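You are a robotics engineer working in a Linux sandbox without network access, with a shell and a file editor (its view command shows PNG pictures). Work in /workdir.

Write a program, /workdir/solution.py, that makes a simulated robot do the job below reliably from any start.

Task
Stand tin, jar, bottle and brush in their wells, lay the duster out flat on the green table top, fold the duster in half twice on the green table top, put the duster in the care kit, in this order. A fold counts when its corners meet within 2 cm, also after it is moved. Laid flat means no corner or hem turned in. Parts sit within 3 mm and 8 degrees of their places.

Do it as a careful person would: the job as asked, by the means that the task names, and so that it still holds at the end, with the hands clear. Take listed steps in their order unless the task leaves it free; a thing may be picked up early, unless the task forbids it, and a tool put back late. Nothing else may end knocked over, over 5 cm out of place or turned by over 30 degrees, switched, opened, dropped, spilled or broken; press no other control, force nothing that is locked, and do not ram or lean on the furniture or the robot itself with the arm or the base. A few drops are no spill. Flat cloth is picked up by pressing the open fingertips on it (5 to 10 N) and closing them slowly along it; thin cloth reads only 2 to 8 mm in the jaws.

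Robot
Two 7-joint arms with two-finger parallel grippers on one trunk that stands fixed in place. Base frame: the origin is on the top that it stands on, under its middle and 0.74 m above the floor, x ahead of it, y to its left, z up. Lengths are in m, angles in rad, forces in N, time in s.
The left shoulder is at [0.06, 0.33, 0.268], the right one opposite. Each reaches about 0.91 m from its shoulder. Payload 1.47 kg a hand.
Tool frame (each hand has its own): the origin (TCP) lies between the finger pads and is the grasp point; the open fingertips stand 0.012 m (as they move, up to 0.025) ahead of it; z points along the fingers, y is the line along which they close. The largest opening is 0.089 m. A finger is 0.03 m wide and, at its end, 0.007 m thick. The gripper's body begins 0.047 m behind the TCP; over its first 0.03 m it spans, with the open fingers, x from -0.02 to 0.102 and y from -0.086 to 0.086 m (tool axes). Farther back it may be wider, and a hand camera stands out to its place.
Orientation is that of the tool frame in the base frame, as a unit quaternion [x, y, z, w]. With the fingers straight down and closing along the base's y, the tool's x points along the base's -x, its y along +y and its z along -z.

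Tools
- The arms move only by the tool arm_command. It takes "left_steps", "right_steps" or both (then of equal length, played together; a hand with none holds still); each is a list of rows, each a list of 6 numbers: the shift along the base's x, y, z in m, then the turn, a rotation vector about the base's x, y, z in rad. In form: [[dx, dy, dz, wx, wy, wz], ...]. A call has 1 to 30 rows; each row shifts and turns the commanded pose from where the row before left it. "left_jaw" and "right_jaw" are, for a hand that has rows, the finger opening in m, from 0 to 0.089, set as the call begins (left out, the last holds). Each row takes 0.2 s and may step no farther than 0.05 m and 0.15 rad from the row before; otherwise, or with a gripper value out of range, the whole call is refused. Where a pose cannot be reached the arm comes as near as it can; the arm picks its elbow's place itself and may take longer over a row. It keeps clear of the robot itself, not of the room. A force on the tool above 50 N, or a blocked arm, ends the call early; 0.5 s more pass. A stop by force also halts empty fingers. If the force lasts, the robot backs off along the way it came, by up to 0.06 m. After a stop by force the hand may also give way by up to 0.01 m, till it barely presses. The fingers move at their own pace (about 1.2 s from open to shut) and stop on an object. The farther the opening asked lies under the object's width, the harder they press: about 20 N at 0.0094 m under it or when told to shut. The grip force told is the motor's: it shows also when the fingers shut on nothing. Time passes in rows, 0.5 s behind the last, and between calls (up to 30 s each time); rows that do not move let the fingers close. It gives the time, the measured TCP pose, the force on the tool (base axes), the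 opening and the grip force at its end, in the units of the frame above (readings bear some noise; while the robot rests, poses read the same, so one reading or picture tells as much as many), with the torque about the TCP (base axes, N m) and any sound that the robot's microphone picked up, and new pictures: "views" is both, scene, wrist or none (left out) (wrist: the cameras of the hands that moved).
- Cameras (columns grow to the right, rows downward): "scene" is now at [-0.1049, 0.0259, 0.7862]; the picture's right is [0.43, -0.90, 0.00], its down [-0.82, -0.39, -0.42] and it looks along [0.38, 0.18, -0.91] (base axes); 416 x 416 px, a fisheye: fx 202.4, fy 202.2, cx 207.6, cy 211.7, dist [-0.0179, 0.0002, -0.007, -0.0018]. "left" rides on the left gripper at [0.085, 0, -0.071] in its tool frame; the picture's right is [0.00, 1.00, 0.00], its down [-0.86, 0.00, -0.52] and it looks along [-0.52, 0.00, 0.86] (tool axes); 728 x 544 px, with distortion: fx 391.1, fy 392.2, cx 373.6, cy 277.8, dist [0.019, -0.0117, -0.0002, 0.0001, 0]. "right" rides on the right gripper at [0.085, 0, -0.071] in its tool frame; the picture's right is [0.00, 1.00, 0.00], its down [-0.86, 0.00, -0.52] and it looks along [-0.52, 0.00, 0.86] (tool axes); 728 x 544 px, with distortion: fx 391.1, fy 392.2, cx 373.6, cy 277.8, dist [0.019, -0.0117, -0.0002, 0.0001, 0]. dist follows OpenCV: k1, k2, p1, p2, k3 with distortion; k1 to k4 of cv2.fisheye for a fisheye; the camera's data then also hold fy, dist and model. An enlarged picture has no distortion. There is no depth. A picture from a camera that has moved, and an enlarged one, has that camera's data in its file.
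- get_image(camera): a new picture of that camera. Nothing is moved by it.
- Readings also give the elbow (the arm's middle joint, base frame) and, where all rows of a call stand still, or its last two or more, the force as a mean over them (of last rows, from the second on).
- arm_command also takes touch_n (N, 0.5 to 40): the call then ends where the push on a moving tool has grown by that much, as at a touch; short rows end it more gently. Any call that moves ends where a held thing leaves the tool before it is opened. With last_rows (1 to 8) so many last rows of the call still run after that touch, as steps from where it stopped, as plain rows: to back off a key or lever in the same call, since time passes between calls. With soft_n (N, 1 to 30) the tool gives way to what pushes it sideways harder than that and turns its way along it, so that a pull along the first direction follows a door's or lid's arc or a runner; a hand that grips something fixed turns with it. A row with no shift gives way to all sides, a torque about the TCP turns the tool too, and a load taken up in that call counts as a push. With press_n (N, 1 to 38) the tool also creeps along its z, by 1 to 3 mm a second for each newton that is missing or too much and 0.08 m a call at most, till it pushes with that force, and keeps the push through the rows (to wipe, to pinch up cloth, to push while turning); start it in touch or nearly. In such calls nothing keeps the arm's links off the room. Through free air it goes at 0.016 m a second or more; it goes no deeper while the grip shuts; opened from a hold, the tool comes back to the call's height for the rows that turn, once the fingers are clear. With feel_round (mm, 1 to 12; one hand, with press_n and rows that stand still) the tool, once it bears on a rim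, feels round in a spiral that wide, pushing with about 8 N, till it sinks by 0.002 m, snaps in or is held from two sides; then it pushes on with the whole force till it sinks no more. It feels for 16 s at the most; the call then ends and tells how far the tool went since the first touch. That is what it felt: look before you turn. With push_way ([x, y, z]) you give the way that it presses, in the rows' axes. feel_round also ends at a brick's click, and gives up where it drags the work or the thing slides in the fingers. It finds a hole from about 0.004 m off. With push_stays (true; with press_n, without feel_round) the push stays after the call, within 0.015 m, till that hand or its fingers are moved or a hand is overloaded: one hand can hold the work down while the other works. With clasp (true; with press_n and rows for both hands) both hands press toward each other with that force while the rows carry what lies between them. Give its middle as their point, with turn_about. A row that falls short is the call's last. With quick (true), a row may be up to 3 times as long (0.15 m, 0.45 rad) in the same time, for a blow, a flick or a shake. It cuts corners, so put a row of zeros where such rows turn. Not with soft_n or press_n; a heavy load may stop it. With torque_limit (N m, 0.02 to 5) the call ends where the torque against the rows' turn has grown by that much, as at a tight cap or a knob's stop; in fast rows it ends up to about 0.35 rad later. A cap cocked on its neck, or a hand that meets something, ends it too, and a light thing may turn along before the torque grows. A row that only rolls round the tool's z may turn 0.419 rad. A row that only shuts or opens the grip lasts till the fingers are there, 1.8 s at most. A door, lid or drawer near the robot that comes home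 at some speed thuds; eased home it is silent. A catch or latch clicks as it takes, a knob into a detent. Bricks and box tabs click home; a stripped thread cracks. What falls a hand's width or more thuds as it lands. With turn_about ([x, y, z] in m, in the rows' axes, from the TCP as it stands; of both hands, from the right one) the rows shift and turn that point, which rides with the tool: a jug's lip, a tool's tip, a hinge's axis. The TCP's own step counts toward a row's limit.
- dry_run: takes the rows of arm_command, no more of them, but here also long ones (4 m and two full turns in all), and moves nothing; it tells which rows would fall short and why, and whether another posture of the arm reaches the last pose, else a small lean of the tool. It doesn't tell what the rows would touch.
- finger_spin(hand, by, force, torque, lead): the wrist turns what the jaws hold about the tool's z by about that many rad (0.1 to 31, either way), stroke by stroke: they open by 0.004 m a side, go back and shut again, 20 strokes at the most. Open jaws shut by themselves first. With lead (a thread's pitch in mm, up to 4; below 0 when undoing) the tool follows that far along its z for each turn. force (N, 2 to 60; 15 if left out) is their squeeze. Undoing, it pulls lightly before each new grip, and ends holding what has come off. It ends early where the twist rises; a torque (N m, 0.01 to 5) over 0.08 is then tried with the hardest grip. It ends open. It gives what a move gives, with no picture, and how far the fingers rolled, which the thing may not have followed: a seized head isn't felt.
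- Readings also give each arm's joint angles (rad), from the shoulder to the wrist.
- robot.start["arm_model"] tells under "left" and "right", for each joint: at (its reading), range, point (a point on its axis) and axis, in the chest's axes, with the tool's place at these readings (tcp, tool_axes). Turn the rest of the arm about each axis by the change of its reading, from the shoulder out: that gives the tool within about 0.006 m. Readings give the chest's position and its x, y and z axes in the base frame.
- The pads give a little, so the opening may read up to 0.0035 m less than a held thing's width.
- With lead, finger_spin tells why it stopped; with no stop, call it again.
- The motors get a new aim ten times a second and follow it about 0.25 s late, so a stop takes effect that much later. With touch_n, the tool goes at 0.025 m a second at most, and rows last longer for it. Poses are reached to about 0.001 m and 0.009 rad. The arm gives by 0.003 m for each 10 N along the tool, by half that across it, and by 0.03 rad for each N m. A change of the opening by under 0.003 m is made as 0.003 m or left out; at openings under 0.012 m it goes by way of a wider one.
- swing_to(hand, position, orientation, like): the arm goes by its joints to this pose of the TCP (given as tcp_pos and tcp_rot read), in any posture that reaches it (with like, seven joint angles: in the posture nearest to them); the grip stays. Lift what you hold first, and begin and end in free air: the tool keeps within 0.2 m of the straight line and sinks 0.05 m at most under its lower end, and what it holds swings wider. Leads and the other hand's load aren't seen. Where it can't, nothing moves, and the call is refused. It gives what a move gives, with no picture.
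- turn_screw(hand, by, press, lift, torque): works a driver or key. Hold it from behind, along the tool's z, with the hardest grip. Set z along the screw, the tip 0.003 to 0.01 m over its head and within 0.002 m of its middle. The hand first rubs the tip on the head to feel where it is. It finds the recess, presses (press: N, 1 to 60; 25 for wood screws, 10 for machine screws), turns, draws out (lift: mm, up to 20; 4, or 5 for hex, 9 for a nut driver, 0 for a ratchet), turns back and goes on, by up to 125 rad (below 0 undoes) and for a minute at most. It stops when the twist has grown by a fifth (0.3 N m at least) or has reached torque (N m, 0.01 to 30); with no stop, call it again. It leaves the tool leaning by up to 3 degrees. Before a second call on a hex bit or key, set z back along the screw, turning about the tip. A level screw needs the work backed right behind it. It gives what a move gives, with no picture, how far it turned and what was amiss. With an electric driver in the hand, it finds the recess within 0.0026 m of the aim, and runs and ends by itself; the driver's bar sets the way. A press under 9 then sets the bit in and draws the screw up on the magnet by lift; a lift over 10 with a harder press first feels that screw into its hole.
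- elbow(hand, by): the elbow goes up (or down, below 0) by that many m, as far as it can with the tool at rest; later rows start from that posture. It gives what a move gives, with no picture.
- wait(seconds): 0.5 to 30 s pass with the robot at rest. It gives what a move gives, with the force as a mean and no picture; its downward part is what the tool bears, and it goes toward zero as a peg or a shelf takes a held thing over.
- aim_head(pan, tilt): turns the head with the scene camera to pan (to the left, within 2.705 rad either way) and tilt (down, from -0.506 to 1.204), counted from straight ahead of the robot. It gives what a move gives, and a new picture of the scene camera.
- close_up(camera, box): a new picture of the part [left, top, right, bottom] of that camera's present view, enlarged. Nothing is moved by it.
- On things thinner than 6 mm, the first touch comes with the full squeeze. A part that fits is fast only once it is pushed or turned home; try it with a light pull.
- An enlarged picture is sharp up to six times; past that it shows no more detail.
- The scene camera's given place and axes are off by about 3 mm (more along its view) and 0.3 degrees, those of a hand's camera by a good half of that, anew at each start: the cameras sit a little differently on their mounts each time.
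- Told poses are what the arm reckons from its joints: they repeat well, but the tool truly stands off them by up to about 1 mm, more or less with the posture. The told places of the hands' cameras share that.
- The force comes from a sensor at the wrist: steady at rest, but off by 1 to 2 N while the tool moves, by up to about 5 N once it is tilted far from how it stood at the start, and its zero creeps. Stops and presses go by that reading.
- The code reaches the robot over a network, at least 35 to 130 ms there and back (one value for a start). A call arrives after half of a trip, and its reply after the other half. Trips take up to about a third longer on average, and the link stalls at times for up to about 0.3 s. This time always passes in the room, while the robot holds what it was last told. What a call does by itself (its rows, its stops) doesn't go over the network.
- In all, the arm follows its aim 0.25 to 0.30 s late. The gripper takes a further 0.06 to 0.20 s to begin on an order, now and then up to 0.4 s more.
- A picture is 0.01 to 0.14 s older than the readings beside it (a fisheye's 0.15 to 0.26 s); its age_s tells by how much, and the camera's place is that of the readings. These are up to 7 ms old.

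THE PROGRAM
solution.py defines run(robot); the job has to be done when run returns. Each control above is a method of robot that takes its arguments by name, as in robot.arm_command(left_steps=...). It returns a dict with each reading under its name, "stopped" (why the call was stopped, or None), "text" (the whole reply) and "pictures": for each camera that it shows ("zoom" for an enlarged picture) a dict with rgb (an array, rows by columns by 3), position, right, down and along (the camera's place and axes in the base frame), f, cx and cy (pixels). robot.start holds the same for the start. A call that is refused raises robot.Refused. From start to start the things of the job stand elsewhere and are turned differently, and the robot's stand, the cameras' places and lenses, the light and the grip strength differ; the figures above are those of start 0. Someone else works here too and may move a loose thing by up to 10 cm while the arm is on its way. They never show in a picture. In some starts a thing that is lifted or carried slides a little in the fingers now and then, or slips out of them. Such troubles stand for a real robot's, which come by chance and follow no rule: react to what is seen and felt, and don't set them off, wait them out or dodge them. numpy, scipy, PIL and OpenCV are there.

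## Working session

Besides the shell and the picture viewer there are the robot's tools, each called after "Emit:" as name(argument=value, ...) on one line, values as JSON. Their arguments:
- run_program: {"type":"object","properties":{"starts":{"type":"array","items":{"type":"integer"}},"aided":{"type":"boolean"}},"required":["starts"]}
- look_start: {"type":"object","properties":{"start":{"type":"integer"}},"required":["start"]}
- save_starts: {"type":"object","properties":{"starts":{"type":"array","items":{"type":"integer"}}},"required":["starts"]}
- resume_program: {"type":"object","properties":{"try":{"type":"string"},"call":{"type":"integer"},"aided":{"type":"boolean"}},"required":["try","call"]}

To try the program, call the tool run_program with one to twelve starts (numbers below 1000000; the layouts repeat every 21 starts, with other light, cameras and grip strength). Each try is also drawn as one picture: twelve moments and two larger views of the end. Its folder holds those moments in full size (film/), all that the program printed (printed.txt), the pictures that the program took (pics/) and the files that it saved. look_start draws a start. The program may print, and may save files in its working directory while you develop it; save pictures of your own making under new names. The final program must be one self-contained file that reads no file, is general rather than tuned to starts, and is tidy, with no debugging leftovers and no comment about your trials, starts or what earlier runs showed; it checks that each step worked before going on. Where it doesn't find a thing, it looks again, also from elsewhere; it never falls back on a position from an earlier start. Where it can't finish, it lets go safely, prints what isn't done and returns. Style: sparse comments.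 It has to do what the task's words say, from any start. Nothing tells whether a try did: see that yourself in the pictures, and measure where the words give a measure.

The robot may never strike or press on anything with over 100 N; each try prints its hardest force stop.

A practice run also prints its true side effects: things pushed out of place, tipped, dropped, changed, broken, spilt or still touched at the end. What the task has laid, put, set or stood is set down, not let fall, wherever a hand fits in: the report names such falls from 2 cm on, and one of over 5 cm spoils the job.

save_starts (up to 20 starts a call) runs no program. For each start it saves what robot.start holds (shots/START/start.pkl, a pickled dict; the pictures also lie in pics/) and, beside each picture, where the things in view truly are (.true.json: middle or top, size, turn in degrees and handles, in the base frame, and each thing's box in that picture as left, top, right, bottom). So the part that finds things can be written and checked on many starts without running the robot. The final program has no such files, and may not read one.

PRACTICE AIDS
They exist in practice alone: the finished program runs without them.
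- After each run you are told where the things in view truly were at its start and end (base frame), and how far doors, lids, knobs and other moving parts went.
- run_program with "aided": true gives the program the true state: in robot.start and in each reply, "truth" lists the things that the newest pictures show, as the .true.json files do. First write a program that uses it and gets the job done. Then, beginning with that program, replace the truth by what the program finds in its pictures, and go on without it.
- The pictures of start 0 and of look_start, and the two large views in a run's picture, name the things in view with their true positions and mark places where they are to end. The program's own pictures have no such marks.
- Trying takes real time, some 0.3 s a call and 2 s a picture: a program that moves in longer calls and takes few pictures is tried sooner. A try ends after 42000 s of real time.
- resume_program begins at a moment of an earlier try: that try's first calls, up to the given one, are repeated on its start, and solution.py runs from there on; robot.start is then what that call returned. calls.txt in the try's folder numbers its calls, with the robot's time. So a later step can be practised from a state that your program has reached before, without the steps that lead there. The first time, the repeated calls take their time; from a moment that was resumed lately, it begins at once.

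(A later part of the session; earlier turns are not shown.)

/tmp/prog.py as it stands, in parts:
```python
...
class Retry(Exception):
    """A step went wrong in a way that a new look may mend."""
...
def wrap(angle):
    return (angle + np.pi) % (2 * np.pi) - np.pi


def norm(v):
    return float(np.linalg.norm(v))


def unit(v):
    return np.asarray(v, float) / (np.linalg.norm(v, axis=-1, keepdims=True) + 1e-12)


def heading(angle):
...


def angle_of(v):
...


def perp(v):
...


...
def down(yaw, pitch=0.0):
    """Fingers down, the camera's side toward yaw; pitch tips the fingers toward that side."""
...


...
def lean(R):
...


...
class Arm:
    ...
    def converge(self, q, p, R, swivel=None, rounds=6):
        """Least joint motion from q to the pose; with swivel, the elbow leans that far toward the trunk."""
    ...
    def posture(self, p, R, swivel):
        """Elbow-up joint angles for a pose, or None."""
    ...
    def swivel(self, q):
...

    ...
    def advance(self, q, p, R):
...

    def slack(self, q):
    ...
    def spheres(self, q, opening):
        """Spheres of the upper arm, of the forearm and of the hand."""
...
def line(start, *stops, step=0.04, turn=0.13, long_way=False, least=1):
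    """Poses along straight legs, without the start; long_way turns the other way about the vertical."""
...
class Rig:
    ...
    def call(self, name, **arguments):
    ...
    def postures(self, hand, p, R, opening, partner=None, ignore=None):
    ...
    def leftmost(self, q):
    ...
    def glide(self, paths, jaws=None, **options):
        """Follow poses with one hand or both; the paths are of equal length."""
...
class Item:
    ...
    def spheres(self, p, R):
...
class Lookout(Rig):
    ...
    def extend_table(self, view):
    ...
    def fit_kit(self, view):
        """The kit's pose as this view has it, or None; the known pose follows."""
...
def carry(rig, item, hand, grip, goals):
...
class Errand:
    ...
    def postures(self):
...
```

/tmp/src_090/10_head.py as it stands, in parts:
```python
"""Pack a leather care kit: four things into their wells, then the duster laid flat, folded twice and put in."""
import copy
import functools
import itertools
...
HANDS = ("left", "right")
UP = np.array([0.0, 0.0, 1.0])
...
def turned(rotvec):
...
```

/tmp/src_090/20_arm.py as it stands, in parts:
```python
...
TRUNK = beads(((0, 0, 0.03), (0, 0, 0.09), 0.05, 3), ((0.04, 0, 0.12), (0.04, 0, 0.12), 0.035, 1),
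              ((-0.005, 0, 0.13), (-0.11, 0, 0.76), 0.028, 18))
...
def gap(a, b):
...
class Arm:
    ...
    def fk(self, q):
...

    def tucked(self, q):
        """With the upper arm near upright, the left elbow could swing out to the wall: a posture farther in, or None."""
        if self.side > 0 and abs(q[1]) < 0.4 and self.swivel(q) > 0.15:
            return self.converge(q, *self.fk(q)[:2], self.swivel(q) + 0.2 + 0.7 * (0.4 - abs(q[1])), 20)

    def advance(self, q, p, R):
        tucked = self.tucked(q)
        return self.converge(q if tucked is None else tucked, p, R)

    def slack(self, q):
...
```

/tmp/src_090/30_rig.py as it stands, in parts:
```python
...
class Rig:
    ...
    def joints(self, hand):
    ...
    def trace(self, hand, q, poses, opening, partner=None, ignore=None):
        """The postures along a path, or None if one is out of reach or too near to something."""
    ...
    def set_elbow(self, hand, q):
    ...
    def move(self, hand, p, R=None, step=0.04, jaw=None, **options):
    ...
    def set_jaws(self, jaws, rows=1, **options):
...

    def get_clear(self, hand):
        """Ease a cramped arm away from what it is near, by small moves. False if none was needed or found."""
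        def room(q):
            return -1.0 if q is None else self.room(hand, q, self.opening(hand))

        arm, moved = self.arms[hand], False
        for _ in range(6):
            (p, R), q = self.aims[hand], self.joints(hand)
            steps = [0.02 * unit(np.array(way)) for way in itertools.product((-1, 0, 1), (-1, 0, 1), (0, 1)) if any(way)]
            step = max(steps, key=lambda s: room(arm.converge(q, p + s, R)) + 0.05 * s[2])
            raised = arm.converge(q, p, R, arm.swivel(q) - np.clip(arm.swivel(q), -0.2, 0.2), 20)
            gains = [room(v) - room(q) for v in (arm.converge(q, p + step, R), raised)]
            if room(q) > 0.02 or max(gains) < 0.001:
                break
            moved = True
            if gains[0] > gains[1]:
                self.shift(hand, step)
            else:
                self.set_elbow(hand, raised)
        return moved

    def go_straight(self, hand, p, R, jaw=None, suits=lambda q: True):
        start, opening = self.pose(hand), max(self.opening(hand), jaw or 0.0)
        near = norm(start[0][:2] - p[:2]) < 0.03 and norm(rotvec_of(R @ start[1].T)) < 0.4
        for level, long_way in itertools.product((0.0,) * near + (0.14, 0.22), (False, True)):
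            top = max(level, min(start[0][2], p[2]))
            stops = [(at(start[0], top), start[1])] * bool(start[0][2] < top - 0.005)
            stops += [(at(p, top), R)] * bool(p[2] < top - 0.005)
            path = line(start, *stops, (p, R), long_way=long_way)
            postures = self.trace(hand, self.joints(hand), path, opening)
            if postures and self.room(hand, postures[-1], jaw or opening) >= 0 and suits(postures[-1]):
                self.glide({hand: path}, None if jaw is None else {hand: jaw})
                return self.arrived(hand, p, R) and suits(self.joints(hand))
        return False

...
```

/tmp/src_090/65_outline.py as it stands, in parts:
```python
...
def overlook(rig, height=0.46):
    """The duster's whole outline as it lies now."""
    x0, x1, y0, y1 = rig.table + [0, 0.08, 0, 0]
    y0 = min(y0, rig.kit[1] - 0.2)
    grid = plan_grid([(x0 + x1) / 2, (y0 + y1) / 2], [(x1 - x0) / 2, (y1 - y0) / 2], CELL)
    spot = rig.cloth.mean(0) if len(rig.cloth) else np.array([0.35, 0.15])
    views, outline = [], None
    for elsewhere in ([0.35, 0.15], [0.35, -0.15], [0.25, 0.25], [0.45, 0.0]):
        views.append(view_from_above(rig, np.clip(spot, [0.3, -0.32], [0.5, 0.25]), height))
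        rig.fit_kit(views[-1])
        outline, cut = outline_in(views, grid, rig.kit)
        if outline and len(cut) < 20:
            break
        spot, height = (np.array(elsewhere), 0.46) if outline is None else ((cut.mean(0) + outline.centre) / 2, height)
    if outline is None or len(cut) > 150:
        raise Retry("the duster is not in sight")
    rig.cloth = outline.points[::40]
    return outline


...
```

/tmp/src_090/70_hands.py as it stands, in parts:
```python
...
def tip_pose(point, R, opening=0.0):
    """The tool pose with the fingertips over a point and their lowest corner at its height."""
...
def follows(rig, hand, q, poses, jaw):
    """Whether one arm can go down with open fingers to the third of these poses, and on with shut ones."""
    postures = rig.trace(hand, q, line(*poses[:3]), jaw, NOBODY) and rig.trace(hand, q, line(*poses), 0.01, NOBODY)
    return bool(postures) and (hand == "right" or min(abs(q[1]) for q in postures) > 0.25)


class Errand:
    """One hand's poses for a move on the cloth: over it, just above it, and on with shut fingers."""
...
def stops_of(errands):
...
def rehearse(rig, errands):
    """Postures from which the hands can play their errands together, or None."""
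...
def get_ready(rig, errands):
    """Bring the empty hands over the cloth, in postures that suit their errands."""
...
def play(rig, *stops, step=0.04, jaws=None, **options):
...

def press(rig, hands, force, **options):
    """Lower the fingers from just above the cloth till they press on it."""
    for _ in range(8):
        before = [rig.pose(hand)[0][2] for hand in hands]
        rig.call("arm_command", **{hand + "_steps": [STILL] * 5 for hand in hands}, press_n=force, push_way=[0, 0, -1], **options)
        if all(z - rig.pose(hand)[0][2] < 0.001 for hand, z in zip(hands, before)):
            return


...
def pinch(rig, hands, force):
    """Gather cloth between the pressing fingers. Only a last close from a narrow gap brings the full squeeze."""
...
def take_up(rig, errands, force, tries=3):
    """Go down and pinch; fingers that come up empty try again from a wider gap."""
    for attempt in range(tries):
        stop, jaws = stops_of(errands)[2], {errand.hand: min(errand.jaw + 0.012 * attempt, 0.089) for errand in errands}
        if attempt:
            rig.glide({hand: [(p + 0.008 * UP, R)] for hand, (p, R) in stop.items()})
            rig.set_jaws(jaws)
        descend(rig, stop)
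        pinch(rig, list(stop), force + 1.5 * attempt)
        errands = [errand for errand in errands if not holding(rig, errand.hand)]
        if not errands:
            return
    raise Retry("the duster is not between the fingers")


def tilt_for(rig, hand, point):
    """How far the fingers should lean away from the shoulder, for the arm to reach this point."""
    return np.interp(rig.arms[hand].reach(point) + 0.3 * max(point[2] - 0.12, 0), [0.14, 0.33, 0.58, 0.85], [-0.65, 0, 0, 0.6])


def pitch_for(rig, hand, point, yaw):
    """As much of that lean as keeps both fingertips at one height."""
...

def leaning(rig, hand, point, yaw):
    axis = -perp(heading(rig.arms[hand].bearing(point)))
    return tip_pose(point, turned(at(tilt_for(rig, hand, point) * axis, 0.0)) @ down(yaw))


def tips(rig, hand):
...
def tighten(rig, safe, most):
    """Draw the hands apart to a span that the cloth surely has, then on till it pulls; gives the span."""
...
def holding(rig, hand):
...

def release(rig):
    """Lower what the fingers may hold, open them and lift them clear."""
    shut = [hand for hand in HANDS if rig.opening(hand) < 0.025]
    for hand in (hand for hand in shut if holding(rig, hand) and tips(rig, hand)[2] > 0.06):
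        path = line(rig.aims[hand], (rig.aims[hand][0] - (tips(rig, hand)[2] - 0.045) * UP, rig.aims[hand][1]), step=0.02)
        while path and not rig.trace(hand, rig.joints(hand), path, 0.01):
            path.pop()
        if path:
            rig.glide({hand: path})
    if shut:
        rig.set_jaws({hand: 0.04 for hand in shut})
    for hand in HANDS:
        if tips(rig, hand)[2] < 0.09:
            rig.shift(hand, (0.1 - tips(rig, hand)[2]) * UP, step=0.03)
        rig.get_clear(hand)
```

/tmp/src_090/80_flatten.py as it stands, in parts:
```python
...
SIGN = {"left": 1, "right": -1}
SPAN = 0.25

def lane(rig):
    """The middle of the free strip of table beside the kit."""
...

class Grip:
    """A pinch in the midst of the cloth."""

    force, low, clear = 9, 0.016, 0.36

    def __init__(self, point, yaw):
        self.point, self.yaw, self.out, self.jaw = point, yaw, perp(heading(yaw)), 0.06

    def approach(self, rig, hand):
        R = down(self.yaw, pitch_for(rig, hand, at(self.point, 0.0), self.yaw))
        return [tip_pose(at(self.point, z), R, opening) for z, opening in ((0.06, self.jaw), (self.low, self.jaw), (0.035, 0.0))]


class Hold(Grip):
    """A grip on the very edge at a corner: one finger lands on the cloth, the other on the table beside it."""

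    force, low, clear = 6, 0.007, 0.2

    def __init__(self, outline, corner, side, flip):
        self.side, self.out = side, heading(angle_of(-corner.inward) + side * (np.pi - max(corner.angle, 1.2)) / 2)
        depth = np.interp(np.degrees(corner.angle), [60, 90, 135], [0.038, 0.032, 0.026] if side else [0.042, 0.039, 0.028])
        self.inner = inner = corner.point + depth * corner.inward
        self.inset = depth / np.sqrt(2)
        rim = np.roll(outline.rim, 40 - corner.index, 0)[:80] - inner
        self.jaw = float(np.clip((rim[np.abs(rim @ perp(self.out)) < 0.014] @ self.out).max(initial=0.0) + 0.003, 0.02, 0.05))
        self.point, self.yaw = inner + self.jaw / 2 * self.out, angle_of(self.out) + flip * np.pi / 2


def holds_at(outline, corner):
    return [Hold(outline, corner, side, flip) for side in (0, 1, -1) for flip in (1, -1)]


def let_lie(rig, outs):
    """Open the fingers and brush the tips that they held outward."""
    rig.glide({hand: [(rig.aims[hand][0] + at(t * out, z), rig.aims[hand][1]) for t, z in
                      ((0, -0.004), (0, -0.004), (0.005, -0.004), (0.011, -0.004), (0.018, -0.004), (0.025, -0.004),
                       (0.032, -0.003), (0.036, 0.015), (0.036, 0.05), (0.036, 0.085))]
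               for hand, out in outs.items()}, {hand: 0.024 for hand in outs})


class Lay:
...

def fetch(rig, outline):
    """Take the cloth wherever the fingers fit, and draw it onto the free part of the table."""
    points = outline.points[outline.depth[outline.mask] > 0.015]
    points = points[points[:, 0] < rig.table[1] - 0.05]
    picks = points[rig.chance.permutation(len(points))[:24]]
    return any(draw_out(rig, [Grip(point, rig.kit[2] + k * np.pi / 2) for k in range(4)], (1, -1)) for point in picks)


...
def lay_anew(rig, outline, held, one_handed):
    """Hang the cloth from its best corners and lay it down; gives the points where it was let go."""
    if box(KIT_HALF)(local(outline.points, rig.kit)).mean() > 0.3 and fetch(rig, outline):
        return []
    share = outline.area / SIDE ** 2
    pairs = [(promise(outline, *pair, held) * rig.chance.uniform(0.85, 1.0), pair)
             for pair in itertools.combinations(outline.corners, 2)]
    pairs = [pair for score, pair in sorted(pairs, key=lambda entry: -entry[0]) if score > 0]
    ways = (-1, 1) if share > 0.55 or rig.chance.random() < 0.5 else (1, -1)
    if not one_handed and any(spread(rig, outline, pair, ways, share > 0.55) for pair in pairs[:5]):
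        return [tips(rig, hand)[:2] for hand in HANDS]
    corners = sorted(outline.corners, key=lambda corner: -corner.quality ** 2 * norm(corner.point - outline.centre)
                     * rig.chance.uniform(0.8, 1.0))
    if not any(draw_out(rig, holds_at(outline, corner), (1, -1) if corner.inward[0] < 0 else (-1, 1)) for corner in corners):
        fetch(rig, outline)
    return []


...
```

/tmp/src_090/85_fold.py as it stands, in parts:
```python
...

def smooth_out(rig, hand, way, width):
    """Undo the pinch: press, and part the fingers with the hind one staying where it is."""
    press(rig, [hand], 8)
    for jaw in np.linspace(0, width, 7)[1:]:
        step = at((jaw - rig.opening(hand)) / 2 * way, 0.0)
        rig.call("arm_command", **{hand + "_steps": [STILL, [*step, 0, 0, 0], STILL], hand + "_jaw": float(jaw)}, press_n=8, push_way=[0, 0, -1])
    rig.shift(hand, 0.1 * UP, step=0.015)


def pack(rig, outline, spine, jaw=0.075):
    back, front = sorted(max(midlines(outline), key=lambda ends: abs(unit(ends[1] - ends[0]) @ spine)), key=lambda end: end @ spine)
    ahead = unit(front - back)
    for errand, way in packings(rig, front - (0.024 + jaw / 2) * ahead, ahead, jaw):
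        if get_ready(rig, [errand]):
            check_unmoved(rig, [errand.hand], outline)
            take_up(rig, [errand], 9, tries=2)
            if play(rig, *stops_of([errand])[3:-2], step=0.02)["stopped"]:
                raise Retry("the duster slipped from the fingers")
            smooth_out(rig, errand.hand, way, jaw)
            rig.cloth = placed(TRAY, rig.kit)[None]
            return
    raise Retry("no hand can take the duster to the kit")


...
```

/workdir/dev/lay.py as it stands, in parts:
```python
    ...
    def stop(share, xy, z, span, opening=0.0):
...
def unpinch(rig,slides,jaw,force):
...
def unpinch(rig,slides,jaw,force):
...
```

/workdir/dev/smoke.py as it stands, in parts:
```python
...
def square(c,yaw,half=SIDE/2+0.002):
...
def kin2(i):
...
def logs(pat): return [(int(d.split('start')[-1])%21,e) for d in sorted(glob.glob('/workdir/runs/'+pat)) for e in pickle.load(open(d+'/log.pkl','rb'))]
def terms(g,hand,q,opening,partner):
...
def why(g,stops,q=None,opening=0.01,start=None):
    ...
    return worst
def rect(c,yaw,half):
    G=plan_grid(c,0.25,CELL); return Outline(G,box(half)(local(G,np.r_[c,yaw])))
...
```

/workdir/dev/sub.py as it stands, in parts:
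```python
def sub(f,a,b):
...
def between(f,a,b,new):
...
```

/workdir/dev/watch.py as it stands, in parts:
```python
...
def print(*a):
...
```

```bash
cd /workdir; cat > /tmp/e1.py <<'E'
exec(open('/workdir/dev/sub.py').read())
f='src/80_flatten.py'
between(f,'class Grip:','def fetch(rig, outline):','''class Grip:
    """A pinch in the midst of the cloth; the ridge that it raises runs along out."""

    force, low, clear, jaw = 9, 0.016, 0.36, 0.06

    def __init__(self, point, yaw):
        self.point, self.yaw, self.out = point, yaw, heading(yaw)

    def approach(self, rig, hand):
        return [level(rig, hand, at(self.point, z), self.yaw, opening)
                for z, opening in ((0.06, self.jaw), (self.low, self.jaw), (0.035, 0.0))]


class Hold(Grip):
    """A pinch across a corner. Its ridge keeps the tip from drooping, so that it does not land tucked under."""

    force, low, clear, jaw = 8, 0.008, 0.2, 0.046

    def __init__(self, corner, flip):
        depth = np.interp(np.degrees(corner.angle), [50, 90, 140], [0.048, 0.041, 0.03])
        super().__init__(corner.point + depth * corner.inward, angle_of(-corner.inward) + flip * np.pi)
        self.out = -corner.inward


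def holds_at(corner):
    return [Hold(corner, flip) for flip in (0, 1)]


class Lay:
    """The way of two hands that hang the cloth from a corner each and draw it onto the table, the same face up.
    Toward the robot it is drawn in over the table's far edge, which turns out what is tucked under."""

    def __init__(self, rig, corners):
        across = corners["left"].point - corners["right"].point
        self.rig, self.width = rig, norm(across)
        self.centre, self.turn = corners["right"].point + across / 2, wrap(np.pi / 2 - angle_of(across))
        self.way = np.sign(sum(corner.inward for corner in corners.values()) @ perp(across))
        self.hang, self.end = (HANG, rig.table[1] - 0.07) if self.way > 0 else (rig.table[1] - 0.06, rig.table[1] - 0.265)

    def out(self, hand):
        return unit([self.way, SIGN[hand]])

    def pose(self, hand, hold, share, centre, z, span):
        change = self.turn + wrap(angle_of(self.out(hand)) - angle_of(hold.out) - self.turn)
        point = centre + SIGN[hand] * span / 2 * heading(np.pi / 2 - (1 - share) * self.turn)
        return (leaning if z > 0.05 else level)(self.rig, hand, at(point, z), hold.yaw + share * change)

    def lift(self, hand, hold):
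        hang, span = np.array([self.hang, lane(self.rig)]), np.clip(self.width - 0.095, 0.1, 0.2)
        return [self.pose(hand, hold, share, self.centre + (hang - self.centre) * share ** 2, z, span)
                for share, z in ((0.1, 0.17), (0.55, 0.27), (1, 0.3))]

    def draw(self, hand, hold, span, wipe):
        edge = self.rig.table[1]
        path = ((edge + 0.015, 0.29), (edge + 0.015, 0.14), (edge - 0.1, 0.045)) if wipe else ((self.hang, 0.26),)
        return [self.pose(hand, hold, 1, np.array([x, lane(self.rig)]), z, span)
                for x, z in path + ((self.end + 0.012 * self.way, 0.03), (self.end, 0.008))]

    def errand(self, hand, hold):
        poses = hold.approach(self.rig, hand) + self.lift(hand, hold) + self.draw(hand, hold, SPAN, self.way < 0)
        aside = at(0.024 * self.out(hand) + [0.02 * self.way, 0], 0.0)
        poses += [(poses[-1][0] + aside + z * UP, poses[-1][1]) for z in (0.0, 0.08)]
        return Errand(self.rig, hand, poses, hold.jaw, True)


def lays(rig, pair):
    """The ways to lay the cloth from this pair of corners, the best first."""
    choices = [dict(zip(HANDS, pair[::order])) for order in (1, -1)]
    for lay, corners in sorted(((Lay(rig, corners), corners) for corners in choices), key=lambda c: abs(c[0].turn) + 0.6 * c[0].way):
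        if abs(lay.turn) < 2.3:
            options = [[(hold, lay.errand(hand, hold)) for hold in holds_at(corners[hand])] for hand in HANDS]
            for (left, first), (right, second) in itertools.product(*options):
                yield lay, dict(zip(HANDS, (left, right))), [first, second]


def spread(rig, pair):
    """Hang the cloth from two corners and draw it onto the table. False if the hands cannot get at them."""
    for lay, holds, errands in lays(rig, pair):
        if get_ready(rig, errands):
            break
    else:
        return False
    print('lay', lay.way, lay.way, round(lay.turn, 2), f'{np.degrees(lay.turn):.0f}')
    take_up(rig, errands, Hold.force)
    carry(rig, *stops_of(errands)[3:7])
    span = tighten(rig, norm(holds["left"].point - holds["right"].point) - 0.025, SPAN)
    wipe = lay.way < 0 and all(holding(rig, hand) for hand in HANDS) and any(firm(rig, hand) for hand in HANDS)
    print('span', round(span, 3), wipe, [(rig.opening(h), rig.state[h + '_finger_force']) for h in HANDS])
    carry(rig, *(dict(zip(HANDS, poses)) for poses in zip(*(lay.draw(hand, holds[hand], span, wipe) for hand in HANDS))))
    unpinch(rig, {hand: lay.out(hand) for hand in HANDS}, Hold.jaw + 0.002, 6, np.array([0.02 * lay.way, 0.0]))
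    return True


def draw_out(rig, holds, ways):
    """Hang the cloth from one of these holds and draw it onto the table. False if no hand can get at any."""
    far, near = rig.table[1] - 0.07, rig.table[1] - 0.33
    for way, hand, hold in itertools.product(ways, HANDS[::-1], holds):
        start, end = (near - 0.03, far) if way > 0 else (far, near)
        yaw = hold.yaw + wrap(angle_of([way, 0]) - angle_of(hold.out))
        poses = hold.approach(rig, hand) + [leaning(rig, hand, at(hold.point, hold.clear), hold.yaw)]
        poses += [leaning(rig, hand, np.array([start, lane(rig), z]), yaw) for z in (0.42, 0.35)]
        poses += [level(rig, hand, np.array([end + t * way, lane(rig), z]), yaw)
                  for t, z in ((0.012, 0.03), (0, 0.008), (0.03, 0.008), (0.03, 0.09))]
        errands = [Errand(rig, hand, poses, hold.jaw)]
        if get_ready(rig, errands):
            take_up(rig, errands, hold.force)
            carry(rig, *stops_of(errands)[3:-2])
            unpinch(rig, {hand: np.array([way, 0.0])}, hold.jaw, 6)
            rig.cloth = np.array([[(far + near) / 2, lane(rig)]])
            return True
    return False


''')
sub(f,'SPAN = 0.25','SPAN, HANG = 0.214, 0.25')
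sub(f,'''    ways = (-1, 1) if share > 0.55 or rig.chance.random() < 0.5 else (1, -1)
''','')
sub(f,'spread(rig, outline, pair, ways, share > 0.55)','spread(rig, pair)')
sub(f,'holds_at(outline, corner), (1, -1)','holds_at(corner), (1, -1)')
f='src/70_hands.py'
sub(f,'''def leaning(rig, hand, point, yaw):''','''def level(rig, hand, point, yaw, opening=0.0):
    return tip_pose(point, down(yaw, pitch_for(rig, hand, point, yaw)), opening)


def leaning(rig, hand, point, yaw):''')
sub(f,'''def press(rig, hands, force, **options):''','''def carry(rig, *stops):
    """Play these stops; where one hand loses the cloth, the other takes it on."""
    for _ in range(3):
        if not play(rig, *stops, step=0.03)["stopped"]:
            return
        if not any(holding(rig, hand) for hand in stops[0]):
            break
        hand, ahead = next(iter(stops[0])), np.array([stop[next(iter(stops[0]))][0] for stop in stops])
        detours = np.linalg.norm(ahead - rig.aims[hand][0], axis=1)
        stops = stops[min(detours.argmin() + 1, len(stops) - 1):]
    raise Retry("the duster slipped from the fingers")


def press(rig, hands, force, **options):''')
sub(f,'''def tilt_for(rig, hand, point):''','''def unpinch(rig, ways, width, force, pull=None):
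    """Undo a pinch: press, and part the fingers while each hand follows its way by half of that. A pull takes up slack."""
    press(rig, list(ways), force)
    for jaw in np.linspace(0, width, 1 + round(width / 0.012))[1:]:
        rows = {hand + "_steps": [STILL, [*(jaw - rig.opening(hand)) / 2 * way, 0, 0, 0, 0], STILL] for hand, way in ways.items()}
        rig.call("arm_command", **rows, **{hand + "_jaw": float(jaw) for hand in ways}, press_n=force, push_way=[0, 0, -1])
    if pull is not None:
        rows = {hand + "_steps": [[*(pull + 0.008 * way) / 5, 0, 0, 0, 0]] * 5 for hand, way in ways.items()}
        rig.call("arm_command", **rows, press_n=4, push_way=[0, 0, -1])
    rig.glide({hand: line(rig.aims[hand], (rig.aims[hand][0] + 0.085 * UP, rig.aims[hand][1]), least=6) for hand in ways})


def tilt_for(rig, hand, point):''')
sub(f,'''def release(rig):''','''def firm(rig, hand):
    """Whether the fingers squeeze a whole ridge."""
    return 0.0012 < rig.opening(hand) < 0.006 and rig.state[hand + "_finger_force"] > 12


def release(rig):''')
sub(f,'''        errands = [errand for errand in errands if not holding(rig, errand.hand)]
''','''        jammed = [hand for hand in stop if rig.opening(hand) > 0.006]
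        if jammed:
            rig.glide({hand: [(rig.aims[hand][0] + z * UP, rig.aims[hand][1]) for z in (0.006, 0.012, 0.012, 0.004)] for hand in jammed})
            weak = [hand for hand in jammed if holding(rig, hand) and rig.state[hand + "_finger_force"] < 12]
            if weak:
                pinch(rig, weak, 3)
        errands = [errand for errand in errands if not holding(rig, errand.hand)]
''')
sub(f,'''(hand == "right" or min(abs(q[1]) for q in postures) > 0.25)''','''(hand == "right" or all(abs(q[1]) > 0.25 and abs(q[0]) < 2 and q[3] < 2.86 for q in postures))''')
f='src/85_fold.py'
between(f,'def smooth_out(','def pack(','')
sub(f,'smooth_out(rig, errand.hand, way, jaw)','unpinch(rig, {errand.hand: way}, jaw, 8)')
E
python /tmp/e1.py; cat dev/sub.py; cat > /tmp/t5.py <<'E'
exec(open('/workdir/dev/smoke.py').read().split("if __name__")[0])
def hem(o,n): return sorted(o.corners,key=lambda c:-c.point@n)[:2]
for i in (0,5,12,1,8,17,19):
    g=kin2(i); o=square(np.array([g.table[1]-0.175,lane(g)]),0.0,0.148); s=f'{i}: '; t=time.time()
    for name,n in dict(near=(-1,0),left=(0,1),right=(0,-1),far=(1,0)).items():
        s+=name+' '
        for lay,holds,E in lays(g,hem(o,np.array(n))):
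            s+=('N' if lay.way<0 else 'F')+''.join(str(len(e.postures)) for e in E)+('+' if rehearse(g,E) else '')+' '
    print(s,round(time.time()-t))
E
python /tmp/t5.py
```

```text
def sub(f,a,b):
    f=f if f.startswith('/') else '/workdir/'+f
    s=open(f).read(); assert s.count(a)==1,(f,a,s.count(a)); open(f,'w').write(s.replace(a,b))
def between(f,a,b,new):
    f='/workdir/'+f; s=open(f).read(); i=s.index(a); k=s.index(b,i) if b else len(s); open(f,'w').write(s[:i]+new+s[k:])
0: near N00 N03 N00 N03 left N02 N03 N02 N03 F03 F02 F03 F02 right N01 N03 N01 N03 F01 F03 F01 F03 far F03 F03 F03 F03  5
5: near N02 N03 N02 N03 left N01 N03 N01 N03 F03 F02 F03 F02 right N00 N03 N00 N03 F01 F03 F01 F03 far F03 F03 F03 F03  5
12: near N01 N03 N01 N03 left N01 N03 N01 N03 F03 F02 F03 F02 right N01 N03 N01 N03 F01 F03 F01 F03 far F03 F03 F03 F03  4
1: near N00 N03 N00 N03 left N02 N03 N02 N03 F33 F32 F33 F32 right N01 N03 N01 N03 F01 F03 F01 F03 far F33+ F33+ F33+ F33+  6
8: near N00 N03 N00 N03 left N02 N03 N02 N03 F13 F13 F13 F13 right N01 N03 N01 N03 F11 F13 F01 F03 far F23+ F23+ F13+ F13+  5
17: near N00 N03 N00 N03 left N02 N03 N02 N03 F33+ F32+ F33+ F32 right N01 N03 N01 N03 F01 F03 F01 F03 far F33+ F33+ F33+ F33+  6
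19: near N01 N03 N01 N03 left N02 N03 N02 N03 F03 F03 F03 F03 right N00 N03 N00 N03 F11 F13 F01 F03 far F03 F03 F03 F03  5
```

```bash
cd /workdir; cat >> dev/smoke.py <<'E'
E
python - <<'E'
exec(open('/workdir/dev/sub.py').read())
sub('dev/smoke.py',"def rect(c,yaw,half):",'''def hem(o,n): return sorted(o.corners,key=lambda c:-c.point@np.array(n))[:2]
def why1(g,e):
    out=[]; arm=g.arms[e.hand]
    for q in g.postures(e.hand,*e.poses[0],e.jaw,NOBODY):
        sw=arm.swivel(q); res='ok'
        for k in range(1,len(e.poses)):
            for pose in line(e.poses[k-1],e.poses[k]):
                q=arm.advance(q,*pose)
                if q is None: res=f'unreach@{k}'; break
                n,v=terms(g,e.hand,q,e.jaw if k<3 else 0.01,NOBODY)
                if v<0: res=f'{n}@{k}'+(str(np.argmin(np.minimum(q-arm.limits[:,0],arm.limits[:,1]-q))) if n=='slack' else ''); break
                if e.hand=='left' and not(abs(q[1])>0.25 and abs(q[0])<2 and q[3]<2.86): res=f'q@{k}{q[[0,1,3]].round(1)}'; break
            if res!='ok': break
        out.append(f'{sw:.1f}:{res}')
    return ' '.join(out[:3])
def rect(c,yaw,half):''')
E
cat > /tmp/t6.py <<'E'
exec(open('/workdir/dev/smoke.py').read().split("if __name__")[0])
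for i in (0,8):
    g=kin2(i); o=square(np.array([g.table[1]-0.175,lane(g)]),0.0,0.148)
    for name,n in dict(near=(-1,0),left=(0,1),far=(1,0)).items():
        L=list(lays(g,hem(o,n)))
        for k,h in ((0,0),(2,0),(0,1),(1,1)): print(i,name,L[k][0].way,HANDS[h],k,why1(g,L[k][2][h]))
E
python /tmp/t6.py
```

```text
0 near -1.0 left 0 0.8:self@12 1.0:self@12 0.5:q@8[-2.  -0.7  1.8]
0 near -1.0 left 2 0.8:self@12 1.0:self@12 0.5:q@8[-2.  -0.7  1.8]
0 near -1.0 right 0 -0.3:slack@16 0.3:slack@16 -0.7:slack@20
0 near -1.0 right 1 -0.0:ok -0.3:ok 0.3:unreach@13
0 left -1.0 left 0 0.8:utrunk@10 1.0:utrunk@10 0.5:utrunk@10
0 left -1.0 left 2 0.8:utrunk@10 1.0:utrunk@10 0.5:utrunk@10
0 left -1.0 right 0 -0.0:slack@66 -0.3:ok 0.3:slack@66
0 left -1.0 right 1 -0.0:ok -0.3:ok 0.3:ok
0 far 1.0 left 0 0.8:q@6[2.  0.8 2.1] 1.0:q@6[2.1 1.  2.2] 0.5:q@5[2.1 0.5 2. ]
0 far 1.0 left 2 0.8:q@6[2.  0.8 2.1] 1.0:q@6[2.1 1.  2.2] 0.5:q@5[2.1 0.5 2. ]
0 far 1.0 right 0 0.0:ok -0.3:ok 0.3:ok
0 far 1.0 right 1 -0.0:ok -0.3:ok 0.3:ok
8 near -1.0 left 0 0.8:self@12 1.0:self@12 0.5:self@12
8 near -1.0 left 2 0.8:self@12 1.0:self@12 0.5:self@12
8 near -1.0 right 0 0.0:slack@66 -0.3:slack@26 -0.7:slack@10
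8 near -1.0 right 1 -0.0:ok -0.3:ok 0.3:ok
8 left -1.0 left 0 0.8:utrunk@10 1.0:utrunk@10 0.5:utrunk@10
8 left -1.0 left 2 0.8:utrunk@10 1.0:slack@16 0.5:utrunk@10
8 left -1.0 right 0 -0.0:slack@66 -0.3:ok 0.3:slack@66
8 left -1.0 right 1 -0.0:ok -0.3:ok 0.3:ok
8 far 1.0 left 0 0.8:ok 1.0:utrunk@6 0.5:ok
8 far 1.0 left 2 0.8:ok 1.0:slack@16 0.5:ok
8 far 1.0 right 0 0.0:ok -0.3:unreach@8 0.3:ok
8 far 1.0 right 1 -0.0:ok -0.3:unreach@8 0.3:ok
```

```bash
cd /workdir; cat > /tmp/t7.py <<'E'
exec(open('/workdir/dev/smoke.py').read().split("if __name__")[0])
for i in (0,8,19):
    g=kin2(i); arm=g.arms['left']; X=g.table[1]; y=lane(g)
    for name,pt,yaw,f in (('Nend',(X-0.265,y+0.107,0.008),-0.785,level),('Nslid',(X-0.302,y+0.124,0.008),-0.785,level),('Fhang',(0.25,y+0.1,0.3),0.785,leaning)):
        p,R=f(g,'left',np.array(pt),yaw); s=f'{i} {name} lean {lean(R):.2f} '
        for sw in (0.2,0.4,0.6,0.8,1.0):
            q=arm.posture(p,R,sw); k,v=terms(g,'left',q,0.01,NOBODY) if q is not None else ('none',0)
            up,lo,to=arm.spheres(q,0.01); mv=np.vstack([up[5:],lo,to])
            s+=f'| {sw} q{q[[0,1,3]].round(1)} w{(g.table[3]-0.005-(mv[:,1]+mv[:,3]).max())*1000:.0f} u{(gap(up[5:],TRUNK)-0.032)*1000:.0f} s{(gap(np.vstack([lo[3:],to]),up[:9])-0.01)*1000:.0f}'
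        print(s.replace('  ',' ').replace('[ ','['))
E
python /tmp/t7.py
```

```text
0 Nend lean 0.17 | 0.2 q[-0.8 -0.2 2.8] w77 u185 s15| 0.4 q[-0.9 -0.4 2.7] w92 u131 s12| 0.6 q[-1. -0.6 2.7] w92 u77 s16| 0.8 q[-1. -0.8 2.7] w92 u29 s21| 1.0 q[-1. -1.  2.7] w92 u-10 s24
0 Nslid lean 0.32 | 0.2 q[-0.7 -0.2 2.8] w76 u176 s19| 0.4 q[-0.9 -0.4 2.7] w92 u131 s11| 0.6 q[-0.9 -0.6 2.7] w92 u76 s13| 0.8 q[-0.9 -0.8 2.7] w92 u29 s17| 1.0 q[-1. -1.  2.7] w92 u-8 s21
0 Fhang lean 0.19 | 0.2 q[0.3 -0.7 2.3] w-28 u141 s148| 0.4 q[0.1 -0.8 2.3] w12 u134 s127| 0.6 q[-0.2 -0.8 2.3] w55 u121 s107| 0.8 q[-0.4 -0.9 2.3] w92 u112 s90| 1.0 q[-0.5 -1.  2.3] w92 u90 s77
8 Nend lean 0.41 | 0.2 q[-0.8 -0.2 2.8] w123 u185 s17| 0.4 q[-1. -0.4 2.8] w142 u134 s8| 0.6 q[-1. -0.6 2.7] w142 u78 s10| 0.8 q[-1. -0.8 2.7] w142 u29 s14| 1.0 q[-1.1 -1.  2.7] w142 u-10 s18
8 Nslid lean 0.55 | 0.2 q[-0.8 -0.2 2.8] w125 u186 s11| 0.4 q[-1. -0.4 2.8] w142 u132 s4| 0.6 q[-1. -0.6 2.8] w142 u76 s5| 0.8 q[-1. -0.8 2.7] w142 u27 s9| 1.0 q[-1. -1.  2.7] w142 u-11 s13
8 Fhang lean 0.27 | 0.2 q[0. -0.7 2.3] w56 u132 s128| 0.4 q[-0.2 -0.8 2.3] w102 u120 s108| 0.6 q[-0.4 -0.8 2.3] w142 u115 s88| 0.8 q[-0.6 -0.9 2.3] w142 u84 s71| 1.0 q[-0.8 -1.  2.3] w142 u42 s57
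19 Nend lean 0.44 | 0.2 q[-0.9 -0.2 2.8] w128 u196 s15| 0.4 q[-1.1 -0.4 2.8] w152 u139 s7| 0.6 q[-1.1 -0.6 2.8] w152 u85 s8| 0.8 q[-1.2 -0.8 2.7] w152 u36 s12| 1.0 q[-1.2 -1.  2.7] w152 u-3 s16
19 Nslid lean 0.55 | 0.2 q[-0.8 -0.2 2.8] w128 u189 s11| 0.4 q[-1. -0.4 2.8] w152 u137 s-1| 0.6 q[-1.1 -0.6 2.8] w152 u81 s-1| 0.8 q[-1.1 -0.8 2.8] w152 u32 s2| 1.0 q[-1.1 -1.  2.8] w152 u-9 s6
19 Fhang lean 0.29 | 0.2 q[-0.2 -0.7 2.3] w94 u123 s122| 0.4 q[-0.4 -0.8 2.3] w133 u118 s104| 0.6 q[-0.6 -0.8 2.3] w133 u100 s84| 0.8 q[-0.8 -0.9 2.3] w133 u60 s67| 1.0 q[-1. -1.  2.3] w133 u24 s53
```

```bash
cd /workdir; cat > /tmp/t8.py <<'E'
exec(open('/workdir/dev/smoke.py').read().split("if __name__")[0])
for s in (106,108,110,112,113,115,116,117,118,122,124):
    e=logs(f'090_start{s}')[-1][1]; print(s,e['table'].round(3),kin2(s%21).table.round(3),end=' | ')
g=kin2(115%21); arm=g.arms['left']; q=np.array([2.468,0.805,-1.791,2.806,0.838,1.185,1.436]); p,R=arm.fk(q)[:2]
for k in range(1,4):
    q=arm.converge(q,p+0.026*k*UP,R); print(q.round(2),g.leftmost(q))
g=kin2(106%21); arm=g.arms['right']; q=np.array([1.977,-0.251,-0.763,2.583,-0.258,0.759,2.991]); print(terms(g,'right',q,0.04,NOBODY),arm.swivel(q))
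E
python /tmp/t8.py; f=runs/090_start106/trace.txt; n=$(grep -n "elbow {'by': 0.004" $f | head -1 | cut -d: -f1); sed -n "$((n-14)),$((n+1))p" $f | cut -c1-200; sed -n 1,53p src/50_lookout.py
```

```text
106 [-0.15   0.545 -0.405  0.53 ] [-0.145  0.545 -0.395  0.53 ] | 108 [-0.1    0.595 -0.455  0.48 ] [-0.095  0.595 -0.445  0.48 ] | 110 [-0.1    0.6   -0.405  0.53 ] [-0.095  0.595 -0.094  0.525] | 112 [-0.095  0.6   -0.455  0.485] [-0.095  0.595 -0.13   0.48 ] | 113 [-0.145  0.54  -0.405  0.525] [-0.141  0.545 -0.025  0.525] | 115 [-0.1    0.59  -0.455  0.45 ] [-0.095  0.6   -0.315  0.485] | 116 [-0.1    0.59  -0.46   0.475] [ 0.095  0.595 -0.44   0.48 ] | 117 [-0.1    0.595 -0.46   0.48 ] [ 0.11   0.595 -0.455  0.475] | 118 [-0.095  0.6   -0.455  0.48 ] [-0.095  0.595 -0.445  0.48 ] | 122 [-0.145  0.55  -0.405  0.535] [-0.135  0.56  -0.39   0.53 ] | 124 [-0.145  0.55  -0.405  0.53 ] [-0.14   0.55  -0.395  0.535] | [ 2.53  0.86 -1.91  2.79  0.77  1.28  1.45] 0.4539083362274581
[ 2.57  0.91 -2.02  2.77  0.71  1.37  1.45] 0.4559986895574354
[ 2.59  0.94 -2.1   2.73  0.65  1.46  1.46] 0.4571094984528721
('slack', 0.002) -0.1820673591896958
## span 0.246 True [(0.002, 28.4), (0.0016, 23.5)]
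[802 t=1790.8 4250s] arm_command {} L n=1 p=[0.5424, 0.2483, 0.3301] F=[0.5, -0.5, 0.6] o=0.002/27.7 R n=1 p=[0.539, 0.0132, 0.3306] F=[-1.0, 0.1, 0.0] o=0.0016/22.7
      ql [-1.62, -0.412, 1.52, 1.693, 0.412, 1.477, -0.143]
      qr [1.326, 0.37, -0.892, 1.454, 0.321, 1.302, 1.998]
[803 t=1795.6 4269s] arm_command {} L n=21 p=[0.2308, 0.2499, 0.0357] F=[0.6, -0.3, 0.8] o=0.002/27.7 R n=21 p=[0.2196, 0.0087, 0.0318] F=[-1.1, 0.4, 0.5] o=0.0016/23.1
      ql [-0.962, -0.583, 1.518, 2.738, 0.609, 1.141, -0.08]
      qr [2.058, 0.162, -0.885, 2.59, 0.272, 0.463, 2.506]
[804 t=1798.4 4277s] arm_command {'left_jaw': 0.024, 'right_jaw': 0.024} L n=10 p=[0.2306, 0.2851, 0.1207] F=[0.3, 0.4, 0.6] o=0.0242/0.1 R n=10 p=[0.184, 0.0091, 0.1173] F=[-1.1, 0.5, 0.0] o=0.0238/0
      ql [-0.75, -0.794, 1.08, 2.723, 0.461, 1.447, -0.208]
      qr [2.091, -0.284, -0.878, 2.581, -0.321, 0.771, 3.04]
[805 t=1799.6 4278s] elbow {'by': 0.0068} R n=0 p=[0.1838, 0.0092, 0.1172] F=[-1.0, 0.5, -0.2] o=0.0238/0.1
      qr [2.021, -0.262, -0.806, 2.581, -0.281, 0.764, 3.009]
[806 t=1800.6 4279s] elbow {'by': 0.0052} R n=0 p=[0.1838, 0.0093, 0.1172] F=[-1.0, 0.9, 0.1] o=0.0238/0.1
      qr [1.977, -0.251, -0.763, 2.583, -0.258, 0.759, 2.991]
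[807 t=1801.6 4279s] elbow {'by': 0.0044} R n=0 p=[0.1839, 0.0093, 0.1173] F=[-1.3, 0.7, 0.3] o=0.0238/0.1
      qr [1.977, -0.251, -0.763, 2.583, -0.258, 0.759, 2.991]
# ---------------------------------------------------------------- finding things

PARKED = {"left": ([0.36, 0.24, 0.33], down(0.0, 0.35)), "right": ([0.33, -0.385, 0.33], down(0.0, 0.35))}
OUTLOOKS = [("right", [0.33, -0.2, 0.42], down(0.0, 0.05)), ("right", [0.33, -0.2, 0.36], down(0.0, 0.6)),
            ("right", [0.27, -0.06, 0.33], down(0.6, 0.1)), ("right", [0.3, -0.36, 0.3], down(-0.2, -0.1)),
            ("left", [0.36, 0.2, 0.38], down(0.0, 0.1)), ("right", [0.45, -0.2, 0.3], down(1.2, 0.3)),
            ("right", [0.4, -0.25, 0.3], down(-1.2, 0.3))]


class Lookout(Rig):
    def __init__(self, robot):
        super().__init__(robot)
        self.poses, self.filled, self.mounts = {}, set(), {}
        self.cloth, self.green = np.zeros((0, 2)), False
        self.chance = np.random.default_rng(0)

    def view(self, reply, camera):
        view = View(reply["pictures"][camera], self.mounts.get(camera, np.zeros(6)))
        return view.behind(np.vstack([self.body(hand) for hand in HANDS] + [TRUNK]))

    def look(self, camera):
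        return self.view(self.call("get_image", camera=camera), camera)

    def extend_table(self, view):
        grid = plan_grid([0.3, 0.0], 0.8, 0.005)
        self.green = self.green | ndimage.binary_opening(view.sample("table", at(grid, 0.0))[0] > 0.7, iterations=3)
        labels = ndimage.label(ndimage.binary_dilation(self.green, iterations=10))[0] * self.green
        points = grid[self.green & (labels == np.bincount(labels[self.green], minlength=1).argmax())]
        if len(points) > 4000:
            self.table = np.percentile(points, [0.3, 99.7], axis=0).T.ravel()

    def find_table(self):
        self.extend_table(self.view(self.state, "scene"))
        for pan in (0.0, 0.7, -0.7):
            if self.table is None:
                self.extend_table(self.view(self.call("aim_head", pan=pan, tilt=1.15), "scene"))
        if self.table is None:
            raise GiveUp("the green table top is not in sight")

    def table_grid(self, cell):
        x0, x1, y0, y1 = self.table
        return plan_grid([(x0 + x1) / 2, (y0 + y1) / 2], [(x1 - x0) / 2 + 0.02, (y1 - y0) / 2 + 0.02], cell)

    def park(self, hand):
        return self.arrived(hand, *PARKED[hand], 0.02) or self.travel(hand, *PARKED[hand])

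    def outlook(self, hand, p, R):
        parked = self.park(other(hand))
        if not self.travel(hand, p, R) or not parked:
            self.park(other(hand))
            self.travel(hand, p, R)
        return self.look(hand)
```

```bash
cd /workdir; cat > /tmp/e2.py <<'E'
exec(open('/workdir/dev/sub.py').read())
between('src/20_arm.py','    def tucked(self, q):','    def advance(','''    def tucked(self, q):
        """The left elbow can swing out to the wall or in to the trunk: a posture nearer the middle, or None."""
        swivel = self.swivel(q) if self.side > 0 else 0.0
        if abs(q[1]) < 0.4 and swivel > (0.15 if q[3] < 2.85 else 0.35):
            return self.converge(q, *self.fk(q)[:2], swivel + 0.2 + 0.7 * (0.4 - abs(q[1])), 20)
        if swivel > 0.7 and gap(self.spheres(q, 0.0)[0][5:], TRUNK) < 0.052:
            return self.converge(q, *self.fk(q)[:2], swivel - 0.18, 20)

''')
f='src/30_rig.py'
between(f,'    def get_clear(self, hand):','    def go_straight(','''    def get_clear(self, hand):
        """Ease a cramped arm away from what it is near, by small moves. False if none was needed or found."""
        def room(q):
            return -1.0 if q is None else self.room(hand, q, self.opening(hand)) + 0.002 * min(arm.slack(q), 0.4)

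        arm, moved = self.arms[hand], False
        for _ in range(6):
            (p, R), q = self.aims[hand], self.joints(hand)
            steps = [(p + 0.02 * unit(way), R) for way in itertools.product((-1, 0, 1), (-1, 0, 1), (0, 1)) if any(way)]
            step = max(steps + [(p, turned(yaw * UP) @ R) for yaw in (-0.25, 0.25)],
                       key=lambda pose: room(arm.converge(q, *pose)) + 0.05 * pose[0][2])
            raised = arm.converge(q, p, R, arm.swivel(q) - np.clip(arm.swivel(q), -0.2, 0.2), 20) if abs(arm.swivel(q)) > 0.35 else q
            gains = [room(v) - room(q) for v in (arm.converge(q, *step), raised)]
            if room(q) > 0.02 or max(gains) < 0.001:
                break
            moved = True
            if gains[0] > gains[1]:
                self.move(hand, *step)
            else:
                self.set_elbow(hand, raised)
        return moved

''')
f='src/70_hands.py'
sub(f,'abs(q[1]) > 0.25 and abs(q[0]) < 2 and q[3] < 2.86','abs(q[1]) > 0.25 and q[3] < 2.84')
sub(f,'[0.14, 0.33, 0.58, 0.85]','[0.17, 0.36, 0.58, 0.85]')
between(f,'def release(rig):','','''def release(rig):
    """Lower what the fingers may hold, open them and lift them clear."""
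    def go(hand, by):
        path = line(rig.aims[hand], (rig.aims[hand][0] + by, rig.aims[hand][1]), step=0.02)
        while path and not rig.trace(hand, rig.joints(hand), path, 0.01):
            path.pop()
        with contextlib.suppress(Retry):
            if path:
                rig.glide({hand: path})

    shut = [hand for hand in HANDS if rig.opening(hand) < 0.025]
    for hand in (hand for hand in shut if holding(rig, hand)):
        go(hand, np.minimum([rig.table[1] - 0.1, 1, 1] - tips(rig, hand), 0) * (tips(rig, hand)[2] > 0.06))
    for hand in (hand for hand in shut if holding(rig, hand) and tips(rig, hand)[2] > 0.06):
        go(hand, (0.045 - tips(rig, hand)[2]) * UP)
    if shut:
        rig.set_jaws({hand: 0.04 for hand in shut})
    for hand in HANDS:
        if tips(rig, hand)[2] < 0.09:
            go(hand, (0.1 - tips(rig, hand)[2]) * UP)
        with contextlib.suppress(Retry):
            rig.get_clear(hand)


''')
sub('src/10_head.py','import copy\n','import contextlib\nimport copy\n')
sub('src/65_outline.py','        rig.fit_kit(views[-1])\n','        rig.extend_table(views[-1])\n        rig.fit_kit(views[-1])\n')
sub('dev/smoke.py','abs(q[1])>0.25 and abs(q[0])<2 and q[3]<2.86','abs(q[1])>0.25 and q[3]<2.84')
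E
python /tmp/e2.py; python /tmp/t5.py
```

```text
0: near N30 N33+ N30 N33+ left N32 N33 N32 N33 F33+ F32+ F33+ F32 right N01 N03 N31+ N33+ F31 F33 F01 F03 far F33+ F33+ F33+ F33+  8
5: near N32+ N33+ N32+ N33+ left N21 N23 N21 N23 F33 F32 F33 F32 right N00 N03 N30 N33+ F31 F33 F01 F03 far F33+ F33+ F33+ F33+  8
12: near N31+ N33+ N31+ N33+ left N21 N23 N21 N23 F33 F32 F33 F32 right N01 N03 N31+ N33+ F31 F33 F01 F03 far F33+ F33+ F33+ F33+  8
1: near N30 N33+ N30 N33+ left N32 N33 N32 N33 F33 F32 F33 F32 right N01 N03 N31+ N33+ F31+ F33+ F01 F03 far F33+ F33+ F33+ F33+  9
8: near N20 N23 N20 N23 left N32 N33 N22 N23 F33 F33 F33 F33 right N01 N03 N11 N13 F31 F33 F01 F03 far F33+ F33+ F23+ F23+  9
17: near N30 N33+ N30 N33+ left N32 N33 N32 N33 F33 F32 F33 F32 right N01 N03 N31+ N33+ F31+ F33+ F01 F03 far F33+ F33+ F33+ F33+  9
19: near N31 N33 N31 N33 left N22 N23 N22 N23 F33 F33 F33 F33 right N00 N03 N10 N13 F31 F33 F01 F03 far F33+ F33+ F23+ F23+  12
```

```bash
cd /workdir; cat > /tmp/t6.py <<'E'
exec(open('/workdir/dev/smoke.py').read().split("if __name__")[0])
def why2(g,E):
    S=stops_of(E); best=None
    for qs in itertools.product(*[e.postures for e in E]):
        q=dict(zip(HANDS,qs)); w=min((why(g,S[1:],q,0.01,S[0]),why(g,S[1:3],q,E[0].jaw,S[0])),key=lambda w:w[0] if not isinstance(w[0],str) else -1)
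        if not isinstance(w[0],str) and (best is None or w[0]>best[0]): best=w
    return best
if __name__=='__main__':
  for i,name,n in ((0,'left',(0,1)),(8,'near',(-1,0)),(19,'near',(-1,0)),(8,'right',(0,-1)),(8,'left',(0,1))):
    g=kin2(i); o=square(np.array([g.table[1]-0.175,lane(g)]),0.0,0.148)
    for k,(lay,holds,E) in enumerate(list(lays(g,hem(o,n)))[:4]): print(i,name,k,why2(g,E))
E
python /tmp/t6.py
```

```text
0 left 0 (-0.027, 'partner', 'left', 12, (0.514, 0.286, 0.228), '')
0 left 1 (-0.027, 'partner', 'left', 12, (0.514, 0.286, 0.228), '')
0 left 2 (-0.027, 'partner', 'left', 12, (0.514, 0.286, 0.228), '')
0 left 3 (-0.027, 'partner', 'left', 12, (0.514, 0.286, 0.228), '')
8 near 0 None
8 near 1 (-0.005, 'partner', 'left', 34, (0.277, 0.279, 0.059), '')
8 near 2 None
8 near 3 (-0.005, 'partner', 'left', 34, (0.277, 0.279, 0.059), '')
19 near 0 (-0.013, 'partner', 'left', 34, (0.282, 0.315, 0.059), '')
19 near 1 (-0.013, 'partner', 'left', 34, (0.282, 0.315, 0.059), '')
19 near 2 (-0.013, 'partner', 'left', 34, (0.282, 0.315, 0.059), '')
19 near 3 (-0.013, 'partner', 'left', 34, (0.282, 0.315, 0.059), '')
8 right 0 None
8 right 1 None
8 right 2 (-0.009, 'partner', 'left', 37, (0.277, 0.279, 0.059), '')
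8 right 3 (-0.009, 'partner', 'left', 37, (0.277, 0.279, 0.059), '')
8 left 0 (-0.05, 'arm_tool', 'left', 11, (0.469, 0.344, 0.211), '')
8 left 1 (-0.033, 'partner', 'left', 13, (0.469, 0.349, 0.244), '')
8 left 2 (-0.05, 'arm_tool', 'left', 11, (0.469, 0.344, 0.211), '')
8 left 3 (-0.033, 'partner', 'left', 13, (0.469, 0.349, 0.244), '')
```

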